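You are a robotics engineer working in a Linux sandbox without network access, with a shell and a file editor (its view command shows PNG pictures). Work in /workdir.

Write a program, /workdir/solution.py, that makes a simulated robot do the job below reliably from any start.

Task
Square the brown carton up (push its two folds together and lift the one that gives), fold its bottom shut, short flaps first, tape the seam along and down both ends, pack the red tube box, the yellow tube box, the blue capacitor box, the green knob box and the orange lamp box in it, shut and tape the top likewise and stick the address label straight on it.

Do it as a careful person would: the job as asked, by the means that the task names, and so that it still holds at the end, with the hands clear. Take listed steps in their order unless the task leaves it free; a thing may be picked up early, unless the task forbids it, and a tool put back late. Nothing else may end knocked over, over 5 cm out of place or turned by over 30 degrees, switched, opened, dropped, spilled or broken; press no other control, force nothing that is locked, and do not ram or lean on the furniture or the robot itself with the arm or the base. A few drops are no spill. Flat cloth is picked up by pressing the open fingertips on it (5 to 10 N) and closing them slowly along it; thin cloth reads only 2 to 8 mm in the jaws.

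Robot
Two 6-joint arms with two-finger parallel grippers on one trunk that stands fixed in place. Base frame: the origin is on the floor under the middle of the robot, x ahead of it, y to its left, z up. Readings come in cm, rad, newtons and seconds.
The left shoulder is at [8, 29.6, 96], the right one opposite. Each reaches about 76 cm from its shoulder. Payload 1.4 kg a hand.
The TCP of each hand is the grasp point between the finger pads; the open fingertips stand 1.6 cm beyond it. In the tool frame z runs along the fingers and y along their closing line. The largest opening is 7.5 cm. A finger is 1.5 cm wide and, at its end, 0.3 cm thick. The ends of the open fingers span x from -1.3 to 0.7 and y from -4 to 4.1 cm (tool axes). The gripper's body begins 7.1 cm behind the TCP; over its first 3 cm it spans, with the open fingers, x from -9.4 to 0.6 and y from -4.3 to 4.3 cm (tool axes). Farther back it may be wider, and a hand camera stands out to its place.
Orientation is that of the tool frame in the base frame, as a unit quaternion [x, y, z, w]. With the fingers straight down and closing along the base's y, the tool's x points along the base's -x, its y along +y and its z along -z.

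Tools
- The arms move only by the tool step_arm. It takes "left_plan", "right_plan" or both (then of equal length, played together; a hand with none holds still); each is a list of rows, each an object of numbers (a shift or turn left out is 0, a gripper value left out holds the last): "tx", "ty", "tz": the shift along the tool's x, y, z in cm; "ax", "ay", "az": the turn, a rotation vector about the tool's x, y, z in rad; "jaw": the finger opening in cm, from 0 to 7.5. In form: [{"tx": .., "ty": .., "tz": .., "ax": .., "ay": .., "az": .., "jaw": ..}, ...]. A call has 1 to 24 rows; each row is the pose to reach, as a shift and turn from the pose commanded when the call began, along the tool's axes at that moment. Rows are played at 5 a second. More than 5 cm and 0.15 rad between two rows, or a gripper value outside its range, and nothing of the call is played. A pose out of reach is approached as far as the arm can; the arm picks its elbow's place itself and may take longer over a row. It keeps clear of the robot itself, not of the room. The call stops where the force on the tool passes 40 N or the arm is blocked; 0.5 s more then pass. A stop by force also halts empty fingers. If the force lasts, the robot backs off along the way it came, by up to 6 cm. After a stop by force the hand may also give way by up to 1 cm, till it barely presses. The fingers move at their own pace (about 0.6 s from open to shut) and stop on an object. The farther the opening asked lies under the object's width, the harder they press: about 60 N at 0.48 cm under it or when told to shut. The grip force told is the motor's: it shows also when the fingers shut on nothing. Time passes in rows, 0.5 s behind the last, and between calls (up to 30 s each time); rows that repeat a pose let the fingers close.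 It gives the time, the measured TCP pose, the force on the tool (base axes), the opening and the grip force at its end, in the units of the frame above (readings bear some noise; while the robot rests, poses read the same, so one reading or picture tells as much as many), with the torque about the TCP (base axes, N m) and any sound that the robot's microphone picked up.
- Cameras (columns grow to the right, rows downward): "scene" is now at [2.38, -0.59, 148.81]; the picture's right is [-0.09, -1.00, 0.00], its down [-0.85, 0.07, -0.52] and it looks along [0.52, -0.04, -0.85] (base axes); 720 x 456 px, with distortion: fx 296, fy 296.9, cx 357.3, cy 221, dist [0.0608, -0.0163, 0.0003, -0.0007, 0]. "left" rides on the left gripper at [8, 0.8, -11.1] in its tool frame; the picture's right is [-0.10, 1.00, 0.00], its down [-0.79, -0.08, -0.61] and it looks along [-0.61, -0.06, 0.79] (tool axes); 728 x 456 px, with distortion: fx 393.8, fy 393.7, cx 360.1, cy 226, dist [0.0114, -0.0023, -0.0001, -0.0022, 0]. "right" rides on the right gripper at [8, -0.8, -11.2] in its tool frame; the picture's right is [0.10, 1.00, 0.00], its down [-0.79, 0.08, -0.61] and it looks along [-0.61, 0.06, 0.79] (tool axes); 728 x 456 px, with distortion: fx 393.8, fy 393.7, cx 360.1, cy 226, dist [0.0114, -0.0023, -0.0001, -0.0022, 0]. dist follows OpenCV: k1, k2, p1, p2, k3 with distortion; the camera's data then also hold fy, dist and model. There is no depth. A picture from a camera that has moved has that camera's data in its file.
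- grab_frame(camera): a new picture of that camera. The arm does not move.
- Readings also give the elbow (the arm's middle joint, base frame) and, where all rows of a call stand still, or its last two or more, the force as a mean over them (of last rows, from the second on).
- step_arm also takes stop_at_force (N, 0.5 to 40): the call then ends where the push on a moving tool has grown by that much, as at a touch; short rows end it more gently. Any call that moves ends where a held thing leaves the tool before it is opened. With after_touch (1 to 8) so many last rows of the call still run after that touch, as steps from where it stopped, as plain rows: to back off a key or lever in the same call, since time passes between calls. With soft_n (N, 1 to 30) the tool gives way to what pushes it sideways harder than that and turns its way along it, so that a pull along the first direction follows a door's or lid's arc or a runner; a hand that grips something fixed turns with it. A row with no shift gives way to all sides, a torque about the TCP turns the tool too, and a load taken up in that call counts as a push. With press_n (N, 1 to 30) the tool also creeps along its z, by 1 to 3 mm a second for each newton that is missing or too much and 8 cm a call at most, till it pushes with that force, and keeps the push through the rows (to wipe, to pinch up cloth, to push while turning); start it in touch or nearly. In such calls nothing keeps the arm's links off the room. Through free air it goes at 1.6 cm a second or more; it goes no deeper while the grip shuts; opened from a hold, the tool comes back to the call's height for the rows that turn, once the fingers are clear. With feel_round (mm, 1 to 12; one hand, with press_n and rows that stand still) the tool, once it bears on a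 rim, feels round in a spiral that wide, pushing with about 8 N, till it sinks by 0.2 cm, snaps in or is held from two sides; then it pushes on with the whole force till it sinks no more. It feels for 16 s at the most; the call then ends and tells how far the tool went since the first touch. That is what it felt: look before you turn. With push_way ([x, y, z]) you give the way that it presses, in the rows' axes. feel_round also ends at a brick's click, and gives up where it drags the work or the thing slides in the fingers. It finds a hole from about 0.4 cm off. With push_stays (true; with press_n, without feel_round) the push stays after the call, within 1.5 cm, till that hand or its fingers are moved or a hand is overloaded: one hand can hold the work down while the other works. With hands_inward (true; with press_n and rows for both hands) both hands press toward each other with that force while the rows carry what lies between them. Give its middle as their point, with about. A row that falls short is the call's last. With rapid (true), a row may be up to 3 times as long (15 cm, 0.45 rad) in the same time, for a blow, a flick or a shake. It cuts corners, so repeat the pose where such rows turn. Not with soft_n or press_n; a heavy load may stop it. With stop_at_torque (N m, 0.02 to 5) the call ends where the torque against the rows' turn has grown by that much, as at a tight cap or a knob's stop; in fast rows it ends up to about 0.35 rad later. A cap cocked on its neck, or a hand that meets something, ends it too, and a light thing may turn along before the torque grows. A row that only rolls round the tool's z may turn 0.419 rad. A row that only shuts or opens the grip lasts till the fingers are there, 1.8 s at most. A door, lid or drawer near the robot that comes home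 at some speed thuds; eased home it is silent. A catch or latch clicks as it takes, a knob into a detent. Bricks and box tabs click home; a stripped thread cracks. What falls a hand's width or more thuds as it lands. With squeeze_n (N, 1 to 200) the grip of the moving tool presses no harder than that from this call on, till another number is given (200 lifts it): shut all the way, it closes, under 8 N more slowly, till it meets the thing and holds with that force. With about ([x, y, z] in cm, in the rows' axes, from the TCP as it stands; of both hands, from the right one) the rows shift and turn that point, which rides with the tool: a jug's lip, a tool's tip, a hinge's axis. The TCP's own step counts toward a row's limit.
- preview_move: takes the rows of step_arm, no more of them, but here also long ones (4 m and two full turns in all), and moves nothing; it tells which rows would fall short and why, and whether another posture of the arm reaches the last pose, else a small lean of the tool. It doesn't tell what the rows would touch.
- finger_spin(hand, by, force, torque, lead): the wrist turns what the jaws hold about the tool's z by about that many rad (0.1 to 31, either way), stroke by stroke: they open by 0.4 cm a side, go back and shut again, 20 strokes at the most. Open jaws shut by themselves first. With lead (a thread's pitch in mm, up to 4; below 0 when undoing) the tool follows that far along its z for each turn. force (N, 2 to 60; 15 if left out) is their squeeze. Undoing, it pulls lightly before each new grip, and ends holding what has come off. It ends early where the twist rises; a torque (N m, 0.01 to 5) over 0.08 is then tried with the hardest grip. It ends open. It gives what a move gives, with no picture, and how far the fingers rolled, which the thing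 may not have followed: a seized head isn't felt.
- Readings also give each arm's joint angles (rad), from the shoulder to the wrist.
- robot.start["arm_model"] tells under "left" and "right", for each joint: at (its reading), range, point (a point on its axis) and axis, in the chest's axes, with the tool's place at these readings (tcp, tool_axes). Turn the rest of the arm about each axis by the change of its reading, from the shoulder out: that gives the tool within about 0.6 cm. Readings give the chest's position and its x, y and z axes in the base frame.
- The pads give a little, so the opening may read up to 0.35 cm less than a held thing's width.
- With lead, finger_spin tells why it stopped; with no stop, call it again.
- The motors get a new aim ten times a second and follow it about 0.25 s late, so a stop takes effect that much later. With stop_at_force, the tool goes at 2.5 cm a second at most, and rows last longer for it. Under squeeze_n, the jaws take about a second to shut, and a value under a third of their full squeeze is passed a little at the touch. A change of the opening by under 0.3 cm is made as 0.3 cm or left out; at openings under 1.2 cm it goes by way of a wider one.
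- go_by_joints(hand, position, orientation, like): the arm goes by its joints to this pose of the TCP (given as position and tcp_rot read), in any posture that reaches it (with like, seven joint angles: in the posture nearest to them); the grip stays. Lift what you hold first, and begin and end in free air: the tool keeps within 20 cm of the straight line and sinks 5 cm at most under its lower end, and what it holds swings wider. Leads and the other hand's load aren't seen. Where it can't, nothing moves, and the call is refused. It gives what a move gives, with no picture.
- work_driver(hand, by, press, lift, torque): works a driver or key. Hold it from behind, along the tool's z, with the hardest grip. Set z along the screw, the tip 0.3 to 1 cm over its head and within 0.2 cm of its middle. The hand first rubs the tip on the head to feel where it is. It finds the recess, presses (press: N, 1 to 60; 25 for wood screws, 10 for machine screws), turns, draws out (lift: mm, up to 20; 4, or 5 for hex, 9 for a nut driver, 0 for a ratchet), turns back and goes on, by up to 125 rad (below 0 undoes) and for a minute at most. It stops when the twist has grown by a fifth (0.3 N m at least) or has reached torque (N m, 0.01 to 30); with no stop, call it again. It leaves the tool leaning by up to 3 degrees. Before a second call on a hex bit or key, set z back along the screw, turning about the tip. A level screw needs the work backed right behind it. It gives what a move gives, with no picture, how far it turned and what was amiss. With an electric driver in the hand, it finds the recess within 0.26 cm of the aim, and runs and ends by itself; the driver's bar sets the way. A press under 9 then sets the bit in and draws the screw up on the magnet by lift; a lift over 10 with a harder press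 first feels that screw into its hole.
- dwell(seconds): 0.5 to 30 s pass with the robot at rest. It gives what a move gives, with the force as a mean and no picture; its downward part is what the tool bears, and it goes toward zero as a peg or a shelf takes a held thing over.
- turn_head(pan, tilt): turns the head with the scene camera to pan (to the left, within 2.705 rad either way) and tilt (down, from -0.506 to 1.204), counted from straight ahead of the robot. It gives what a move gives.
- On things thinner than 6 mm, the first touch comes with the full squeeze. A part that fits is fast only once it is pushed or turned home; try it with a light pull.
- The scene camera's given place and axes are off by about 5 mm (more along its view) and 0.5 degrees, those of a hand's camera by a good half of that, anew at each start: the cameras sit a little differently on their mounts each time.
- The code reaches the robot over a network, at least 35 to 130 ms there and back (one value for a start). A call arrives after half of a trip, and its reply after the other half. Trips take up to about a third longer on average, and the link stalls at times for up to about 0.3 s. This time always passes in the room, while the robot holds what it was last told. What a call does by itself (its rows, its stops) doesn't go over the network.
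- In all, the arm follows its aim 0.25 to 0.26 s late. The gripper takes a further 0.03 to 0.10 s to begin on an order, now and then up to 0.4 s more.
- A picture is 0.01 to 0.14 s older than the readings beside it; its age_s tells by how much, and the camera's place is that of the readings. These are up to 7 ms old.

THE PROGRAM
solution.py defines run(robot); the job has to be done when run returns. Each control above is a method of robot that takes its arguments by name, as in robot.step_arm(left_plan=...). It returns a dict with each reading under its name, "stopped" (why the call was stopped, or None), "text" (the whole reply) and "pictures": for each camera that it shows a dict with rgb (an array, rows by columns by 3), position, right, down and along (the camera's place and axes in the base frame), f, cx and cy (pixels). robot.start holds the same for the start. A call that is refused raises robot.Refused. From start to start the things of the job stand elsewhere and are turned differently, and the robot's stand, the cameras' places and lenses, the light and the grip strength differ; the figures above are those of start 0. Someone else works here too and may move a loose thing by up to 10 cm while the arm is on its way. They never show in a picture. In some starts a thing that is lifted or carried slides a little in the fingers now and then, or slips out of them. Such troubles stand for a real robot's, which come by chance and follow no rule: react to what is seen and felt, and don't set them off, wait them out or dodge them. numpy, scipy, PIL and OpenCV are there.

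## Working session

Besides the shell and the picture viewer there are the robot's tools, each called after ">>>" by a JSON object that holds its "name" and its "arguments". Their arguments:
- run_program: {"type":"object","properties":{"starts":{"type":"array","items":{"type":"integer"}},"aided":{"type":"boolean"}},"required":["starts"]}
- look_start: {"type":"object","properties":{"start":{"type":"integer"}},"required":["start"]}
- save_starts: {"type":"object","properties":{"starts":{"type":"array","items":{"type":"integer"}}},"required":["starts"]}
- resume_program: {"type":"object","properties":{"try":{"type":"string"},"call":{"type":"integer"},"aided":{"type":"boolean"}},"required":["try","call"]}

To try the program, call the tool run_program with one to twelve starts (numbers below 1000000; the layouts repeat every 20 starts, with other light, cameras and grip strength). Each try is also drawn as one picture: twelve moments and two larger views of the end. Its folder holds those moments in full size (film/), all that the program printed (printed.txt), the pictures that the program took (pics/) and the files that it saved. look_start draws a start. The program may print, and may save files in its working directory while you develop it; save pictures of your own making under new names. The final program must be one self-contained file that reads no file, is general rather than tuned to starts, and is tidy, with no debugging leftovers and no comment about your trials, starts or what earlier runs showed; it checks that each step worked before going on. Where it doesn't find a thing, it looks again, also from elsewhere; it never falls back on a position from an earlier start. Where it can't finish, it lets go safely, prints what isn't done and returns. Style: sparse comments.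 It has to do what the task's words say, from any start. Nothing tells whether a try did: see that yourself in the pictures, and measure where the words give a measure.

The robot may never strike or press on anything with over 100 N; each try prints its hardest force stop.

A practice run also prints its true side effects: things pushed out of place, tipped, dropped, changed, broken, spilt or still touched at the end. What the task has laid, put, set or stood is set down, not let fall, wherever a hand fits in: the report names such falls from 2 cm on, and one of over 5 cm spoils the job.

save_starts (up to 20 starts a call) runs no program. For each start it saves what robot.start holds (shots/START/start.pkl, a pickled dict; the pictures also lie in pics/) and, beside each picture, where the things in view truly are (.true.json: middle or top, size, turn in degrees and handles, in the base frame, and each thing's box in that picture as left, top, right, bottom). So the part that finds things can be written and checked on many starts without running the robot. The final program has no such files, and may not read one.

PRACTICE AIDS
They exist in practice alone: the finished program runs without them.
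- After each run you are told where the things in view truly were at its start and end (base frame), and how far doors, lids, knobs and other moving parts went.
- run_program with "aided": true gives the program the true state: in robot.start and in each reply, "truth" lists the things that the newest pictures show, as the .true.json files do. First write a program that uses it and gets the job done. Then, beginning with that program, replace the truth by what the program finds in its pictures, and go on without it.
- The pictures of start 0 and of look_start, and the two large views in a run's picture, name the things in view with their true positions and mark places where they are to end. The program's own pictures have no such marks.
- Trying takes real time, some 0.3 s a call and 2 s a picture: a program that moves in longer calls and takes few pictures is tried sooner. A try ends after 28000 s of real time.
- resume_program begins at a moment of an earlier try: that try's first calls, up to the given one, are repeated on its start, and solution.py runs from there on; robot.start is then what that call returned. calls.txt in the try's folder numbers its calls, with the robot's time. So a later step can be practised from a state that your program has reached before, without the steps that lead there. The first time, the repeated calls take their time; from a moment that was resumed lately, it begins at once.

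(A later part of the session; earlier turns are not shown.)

View /workdir/tmp/m.png

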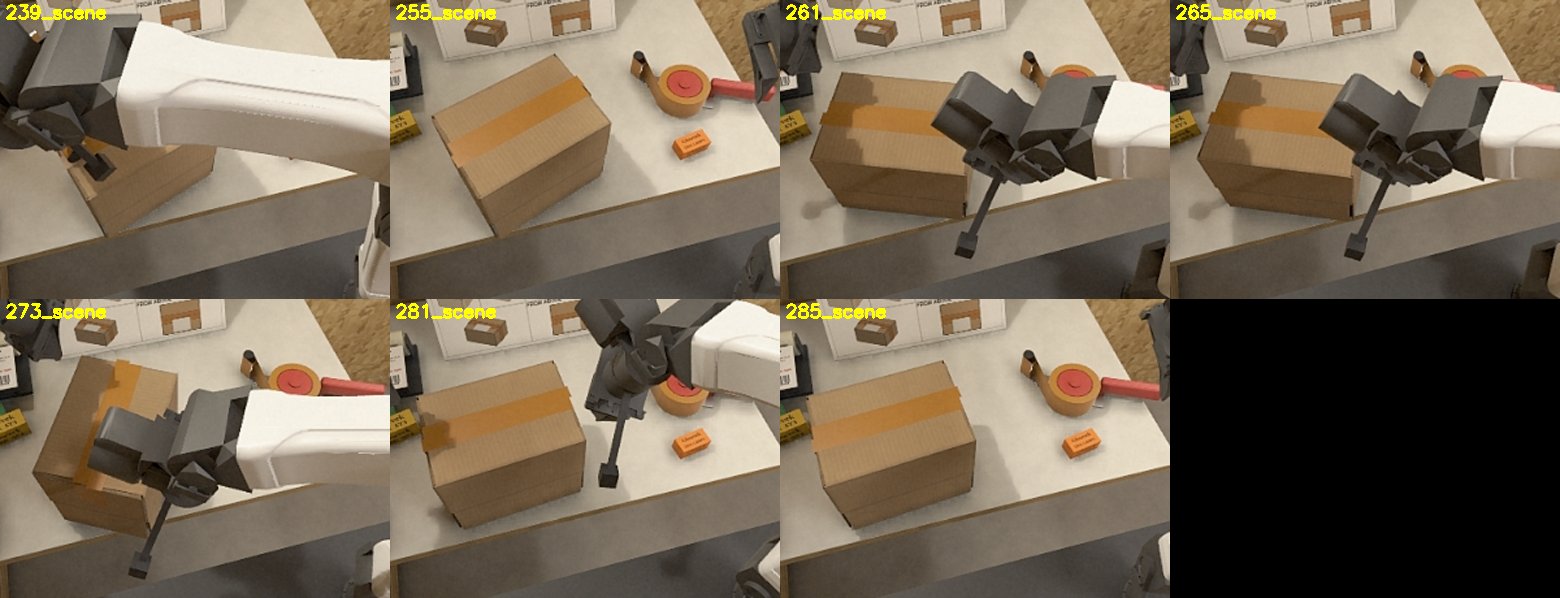

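```bash
cd /workdir; ls; ls dev src runs | head -150
```

```text
__pycache__
dev
old
pics
runs
shots
solution.py
src
start0
tmp
dev:
cal.pkl
chk.py
col.py
crop.py
devlib.py
dry.py
e1.py
e10.py
e11.py
e12.py
e13.py
e14.py
e15.py
e16.py
e17.py
e18.py
e19.py
e2.py
e20.py
e21.py
e22.py
e23.py
e24.py
e25.py
e26.py
e27.py
e28.py
e29.py
e3.py
e30.py
e31.py
e32.py
e33.py
e34.py
e35.py
e36.py
e4.py
e5.py
e6.py
e7.py
e8.py
e9.py
env.py
explib.py
fit1.py
fit2.py
fit3.py
gunlib.py
kin.py
lg.sh
mk.sh
model.py
mont.py
vis.py

runs:
002_start12
003_start0
004_start0
005_start0
006_start14
007_start14
008_start14
009_start10
009_start30
009_start50
010_start10
011_start10
012_start10
013_start10
014_start10
015_start10
016_start10
017_start10
018_start10
019_start10
020_start10
021_start10
022_start10
023_start10
024_start10
025_start10
026_start10
027_start10
028_start10
029_start10
030_start10
031_start10
032_start10
033_start10
034_start10
035_start10
036_start10
037_start10
038_start10
039_start10
040_start10
041_start10
042_start10
043_start10
044_start10
045_start10
046_start10
047_start10
048_start10
049_start10

src:
a_geom.py
b_arm.py
d_job.py
```

```bash
cd /workdir; cat src/a_geom.py src/b_arm.py
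```

```text
import cv2
import numpy as np
from scipy.ndimage import map_coordinates
from scipy.optimize import least_squares
from scipy.spatial.transform import Rotation

X, Y, Z = np.eye(3)
DOWN = np.diag([-1.0, 1.0, -1.0])
TIP = 1.6
TABLE = 74.0


class Failed(Exception):
    pass


def vec(*v):
    return np.array(v, float)


def unit(v):
    return np.asarray(v, float) / np.linalg.norm(v)


def turn(v):
    return Rotation.from_rotvec(v).as_matrix()


def rotvec(R):
    return Rotation.from_matrix(R).as_rotvec()


def rx(deg):
    c, s = np.cos(np.radians(deg)), np.sin(np.radians(deg))
    return np.array([[1, 0, 0], [0, c, -s], [0, s, c]])


def ry(deg):
    c, s = np.cos(np.radians(deg)), np.sin(np.radians(deg))
    return np.array([[c, 0, s], [0, 1, 0], [-s, 0, c]])


def rz(deg):
    c, s = np.cos(np.radians(deg)), np.sin(np.radians(deg))
    return np.array([[c, -s, 0], [s, c, 0], [0, 0, 1]])


def axes(z, x=None, y=None):
    """Frame with this z and the nearest x or y."""
    z = unit(z)
    if x is not None:
        y = unit(np.cross(z, x))
    x = unit(np.cross(y, z))
    return np.column_stack([x, np.cross(z, x), z])


def wrap(deg, period=360):
    return (deg + period / 2) % period - period / 2


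def tip(point, R):
    """Tool pose that puts the fingertips at a point."""
    return np.asarray(point, float) - TIP * R[:, 2], R


def compose(a, b):
    return a[0] + a[1] @ b[0], a[1] @ b[1]


def inverse(pose):
    return -pose[1].T @ pose[0], pose[1].T


def raised(pose, cm):
    return pose[0] + cm * Z, pose[1]


def blend(a, b, share):
    return a[0] + (b[0] - a[0]) * share, turn(rotvec(b[1] @ a[1].T) * share) @ a[1]


def heading(R):
    return np.degrees(np.arctan2(R[1, 0], R[0, 0]))


def steps(a, b, n):
    """n values from a (left out) to b."""
    return list(np.linspace(a, b, n + 1)[1:])


# ---------------------------------------------------------------- arms

UPPER, FORE, BEND, WRIST = 26.4, 25.225, 0.2404, 7.38
HAND = vec(4.4, 0, 16.68)
LIMITS = np.array([[-2.58, 3.01], [-1.53, 2.05], [0.45, 3.05], [-1.535, 1.535], [0.04, 3.10], [-2.059, 2.059]])
FRICTION = np.radians([0.38, 1.35, 1.0, 1.15, 1.25, 1.15])
DROOP = np.radians([0, -0.15, -0.2, 0, 0, 0])
STIFFNESS = vec(80, 80, 80, 10, 10, 10)
FINGER = np.array([[-0.3, 0.2, 0.9, 0.8], [-1.3, 0.4, -1.3, 1.6], [-1.5, 0.6, -4, 1.9], [-4.8, 0.6, -4.5, 1.9]])
PALM = np.array([[x, y, -8, 2.4] for x in (-1.4, -7.4) for y in (-2.4, 2.4)] + [[-4.4, 0, -12, 3.3], [-4.4, 0, -15, 3.3]]
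                + [[9, 0, -12.3, 2.8], [5, 0, -13.5, 1.6], [1.5, 0, -13.5, 1.6]])
HOME = vec(-0.35, 0.0, 1.75, 1.2, 1.57, -0.35)


class Arm:
    """Joint angles are as read; poses are true ones, that is, corrected by offset and bias."""

    def __init__(self, side):
        self.side = side
        self.sign = -1 if side == 'left' else 1
        self.base = vec(6, -30 * self.sign, 96)
        self.offset, self.bias = np.zeros(6), np.zeros(3)
        self.trim = np.zeros(6)
        self.way = np.zeros(6)
        self.load = self.weight = None
        self.held = np.zeros((0, 4))

    def chain(self, q):
        s, d = self.sign, np.degrees(q)
        R1 = rz(s * d[0])
        shoulder = self.base + 2 * R1[:, 0]
        elbow = shoulder + UPPER * R1 @ ry(d[1])[:, 2]
        pitch = elbow + FORE * R1 @ ry(d[1] + d[2] - np.degrees(BEND))[:, 2]
        R4 = R1 @ ry(d[1] + d[2] + d[3])
        wrist = pitch + WRIST * R4[:, 2]
        R = R4 @ rx(s * (d[4] - 90)) @ rz(s * d[5])
        points = np.array([self.base, shoulder, elbow, pitch, wrist, wrist])
        spins = np.array([s * Z, R1[:, 1], R1[:, 1], R1[:, 1], s * R4[:, 0], s * R[:, 2]])
        return wrist + R @ HAND, R, points, spins

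    def pose(self, q=None):
        P, R = self.chain((self.q if q is None else q) + self.offset)[:2]
        return P + self.bias, R

    def solve(self, P, R):
        """Joints for a pose and their least distance from a limit (negative: out of reach)."""
        s = self.sign
        w = P - R @ HAND - self.base - self.bias
        yaw = np.arctan2(w[1], w[0])
        M = rz(-np.degrees(yaw)) @ R
        lean = np.arctan2(M[0, 2], M[2, 2])
        r, h = np.hypot(w[0], w[1]) - 2 - WRIST * np.sin(lean), w[2] - WRIST * np.cos(lean)
        c = (r * r + h * h - UPPER ** 2 - FORE ** 2) / (2 * UPPER * FORE)
        bend = np.arccos(np.clip(c, -1, 1))
        q2 = np.arctan2(r, h) - np.arctan2(FORE * np.sin(bend), UPPER + FORE * np.cos(bend))
        q4 = wrap(lean - q2 - bend - BEND, 2 * np.pi)
        q = vec(s * yaw, q2, bend + BEND, q4, np.pi / 2 - s * np.arcsin(np.clip(M[1, 2], -1, 1)),
                s * np.arctan2(M[1, 0], M[1, 1])) - self.offset
        return q, min((q - LIMITS[:, 0]).min(), (LIMITS[:, 1] - q).min()) - max(0, c - 1)

    def joints(self, P, R):
        q, room = self.solve(P, R)
        if room < 0:
            raise Failed(f'the {self.side} hand cannot reach {np.round(P)}')
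        return q

    def balls(self, q):
        """Centres and radii of balls that cover the arm and what it holds."""
        P, R, points, _ = self.chain(q + self.offset)
        fingers = [FINGER * vec(1, s, 1, 1) + vec(0, s * self.width / 2, 0, 0) for s in (-1, 1)]
        hand = np.vstack(fingers + [PALM, self.held])
        links = np.vstack([np.linspace(points[2], points[3], 6), points[4]])
        return np.vstack([P + hand[:, :3] @ R.T, links]) + self.bias, np.r_[hand[:, 3], [4.2] * 6, 3.5]

    def hand(self, swing, lean, roll=0):
        """Leans the fingers forward, swings them inward and rolls them, mirrored for the two arms."""
        return rz(self.sign * swing) @ ry(-lean) @ rz(self.sign * roll) @ DOWN

    def yielding(self, q, force, point):
        """How far the joints give while the tool exerts a force at a point of its own frame."""
        P, R, points, spins = self.chain(q + self.offset)
        return (np.cross(P + R @ point - points, force) * spins).sum(1) / 100 / STIFFNESS

    def command(self, q):
        """Motor aim that brings the joints to q against friction and load."""
        step = q - self.goal
        self.way = np.where(np.abs(step) > 5e-4, np.sign(step), self.way)
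        self.goal = q
        aim = q + FRICTION * self.way + DROOP + self.trim
        for load in (self.load, self.weight):
            if load is not None:
                aim = aim + self.yielding(q, *load)
        return np.clip(aim, LIMITS[:, 0] - vec(0, 0, 0.1, 0, 0, 0), LIMITS[:, 1])

    def read(self, reply):
        k = self.side + '_'
        self.q = np.delete(reply[k + 'joint angles'], 2)
        self.force = np.array(reply[k + 'contact_force'])
        self.width = reply[k + 'grip_width']

    def rest(self):
        self.aim, self.goal = self.q.copy(), self.q.copy()
        self.way, self.trim = np.zeros(6), np.zeros(6)

    @property
    def target(self):
        return self.pose(self.goal)

    @property
    def tip(self):
        P, R = self.pose()
        return P + TIP * R[:, 2]


class Body:
    def __init__(self, robot):
        self.robot = robot
        self.left, self.right = self.arms = Arm('left'), Arm('right')
        self.room = {'platform': (vec(0, 0, 80), np.eye(3), vec(17, 44, 8)),
                     'mast': (vec(-3, 0, 125), np.eye(3), vec(4, 4, 40)),
                     'table': (vec(60, 0, TABLE - 10), np.eye(3), vec(50, 70, 10))}
        self.heard = ''
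        self.note(robot.start)
        for arm in self.arms:
            arm.rest()

    def note(self, reply):
        for arm in self.arms:
            arm.read(reply)
        self.heard += ''.join(line for line in reply['text'].splitlines() if line.startswith('heard'))
        return reply

    def drive(self, aims, jaws=None, **options):
        """Plays lists of motor aims."""
        n = max(map(len, aims.values()))
        rows = {arm: [arm.aim] for arm in aims}
        for k in range(n):
            ends = {arm: (rows[arm][-1], a[min(k, len(a) - 1)]) for arm, a in aims.items()}
            parts = 1
            for arm, (a, b) in ends.items():
                (P0, R0), (P1, R1) = arm.chain(a)[:2], arm.chain(b)[:2]
                parts = max(parts, int(np.linalg.norm(P1 - P0) / 4.7) + 1,
                            int(np.linalg.norm(rotvec(R0.T @ R1)) / 0.143) + 1)
            for arm, (a, b) in ends.items():
                rows[arm] += steps(a, b, parts)
        for first in range(1, len(next(iter(rows.values()))), 24):
            plans = {}
            for arm, qs in rows.items():
                start = inverse(arm.chain(arm.aim)[:2])
                plan = plans[arm.side + '_plan'] = []
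                for q in qs[first:first + 24]:
                    P, R = compose(start, arm.chain(q)[:2])
                    plan.append(dict(zip(('tx', 'ty', 'tz', 'ax', 'ay', 'az'), np.r_[P, rotvec(R)].tolist())))
                    if jaws and arm in jaws:
                        plan[-1]['jaw'] = float(jaws[arm])
                    arm.aim = q
            stopped = self.note(self.robot.step_arm(**plans, **options))['stopped']
            if stopped:
                for arm in self.arms:
                    arm.rest()
                raise Failed(stopped)

    def track(self, frames, jaws=None, at=vec(0, 0, TIP), **options):
        """Plays one frame a row; a frame gives for each arm a pose and the force to exert at a tool point."""
        joints = [{arm: arm.joints(*pose) for arm, (pose, _) in frame.items()} for frame in frames]
        aims = {arm: [] for arm in frames[0]}
        for frame, qs in zip(frames, joints):
            for arm, (_, force) in frame.items():
                arm.load = None if force is None else (force, at)
                aims[arm].append(arm.command(qs[arm]))
        self.drive(aims, jaws, **options)

    def glide(self, goals, speed=2.0, jaws=None, **options):
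        """Straight lines to poses, at about speed cm a row and without any force."""
        starts = {arm: arm.target for arm in goals}
        n = 1 + int(max(max(np.linalg.norm(goals[arm][0] - P) / speed,
                            np.linalg.norm(rotvec(goals[arm][1] @ R.T)) / min(0.12, 0.06 * speed))
                        for arm, (P, R) in starts.items()))
        self.track([{arm: (blend(starts[arm], goals[arm], s), None) for arm in goals} for s in steps(0, 1, n)],
                   jaws, **options)

    def move(self, arm, *poses, **options):
        for pose in poses:
            self.glide({arm: pose}, **options)

    def shift(self, arm, by, **options):
        P, R = arm.target
        self.glide({arm: (P + by, R)}, **options)

    def press(self, forces, rows=5, at=vec(0, 0, TIP)):
        """Changes the forces that the hands exert where they stand."""
        old = {arm: arm.load[0] if arm.load else np.zeros(3) for arm in forces}
        self.track([{arm: (arm.target, old[arm] + (force - old[arm]) * s) for arm, force in forces.items()}
                    for s in steps(0, 1, rows)], at=at)

    def settle(self, *arms, rounds=2):
        """Removes what is left of the joints' lag, in free air."""
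        for _ in range(rounds):
            aims = {}
            for arm in arms:
                miss = arm.goal - arm.q
                off = np.abs(miss) > np.radians([0.08, 0.12, 0.12, 0.25, 0.3, 0.6])
                if off.any():
                    arm.trim = arm.trim + miss * off * np.where(miss * arm.way < 0, 0.5, 1)
                    arm.way = np.where(off, np.sign(miss), arm.way)
                    aims[arm] = [arm.command(arm.goal)]
            if aims:
                self.drive(aims)

    def jaws(self, openings, **options):
        self.drive({arm: [arm.aim] for arm in openings}, openings, **options)

    def gauge(self, arm, without=()):
        """A function that tells how far the arm is from everything else at given joints."""
        centres, frames, halves = map(np.array, zip(*(v for k, v in self.room.items() if k not in without)))
        other = self.left if arm is self.right else self.right
        others, sizes = other.balls(other.goal)

        def clearance(q):
            points, radii = arm.balls(q)
            d = np.abs((points - centres[:, None]) @ frames) - halves[:, None]
            to_blocks = np.linalg.norm(np.maximum(d, 0), axis=2) + np.minimum(d.max(2), 0)
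            to_other = np.linalg.norm(points - others[:, None], axis=2) - sizes[:, None]
            return (np.vstack([to_blocks, to_other]) - radii).min()
        return clearance

    def route(self, arm, goal):
        """Joint angles along a clear way to the goal."""
        clearance, start = self.gauge(arm), arm.goal
        first, last = clearance(start), clearance(goal)

        def line(a, b):
            return steps(a, b, int(np.abs(b - a) @ vec(12, 11, 9, 7, 6, 5)) + 1)

        def clear(q):
            return clearance(q) > min(3, first - 0.3 + 4 * np.abs(q - start).sum(), last - 0.3 + 4 * np.abs(q - goal).sum())

        rng = np.random.default_rng(0)
        for spread in (0, 0.15, 0.3, 0.3, 0.5, 0.5, 0.8, 0.8):
            ways = []
            for k in range(150 if spread else 1):
                vias = np.array([start, goal] if k % 2 else [(start + goal) / 2])
                vias = np.clip(vias + spread * rng.normal(size=vias.shape) * vec(0.6, 0.7, 0.8, 1, 1, 1),
                               LIMITS[:, 0] + 0.12, LIMITS[:, 1] - 0.12)
                stops = [start, *vias, goal]
                if all(map(clear, vias)):
                    ways.append([q for a, b in zip(stops, stops[1:]) for q in line(a, b)])
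            for way in sorted(ways, key=len):
                if all(map(clear, way[1::3] + way[2::3] + way[::3])):
                    return way
        raise Failed(f'no clear way for the {arm.side} arm')

    def travel(self, arm, goal, jaw=None):
        """Takes an arm to a pose or to joint angles, round whatever is in the way."""
        goal = arm.joints(*goal) if isinstance(goal, tuple) else goal
        arm.trim, arm.load = np.zeros(6), None
        if jaw is not None and jaw < arm.width - 0.3:
            self.jaws({arm: jaw})
        if np.abs(goal - arm.goal).max() > 1e-3:
            self.drive({arm: [arm.command(q) for q in self.route(arm, goal)]})
        if jaw is not None and jaw > arm.width + 0.3:
            self.jaws({arm: jaw})

    def jump(self, arm, q):
        """Goes by joints, which also fixes the commanded pose absolutely."""
        P, R = arm.chain(q)[:2]
        self.note(self.robot.go_by_joints(hand=arm.side, position=P.tolist(), like=np.insert(q, 2, 0).tolist(),
                                          orientation=Rotation.from_matrix(R).as_quat().tolist()))
        arm.rest()
        arm.aim = q.copy()
```

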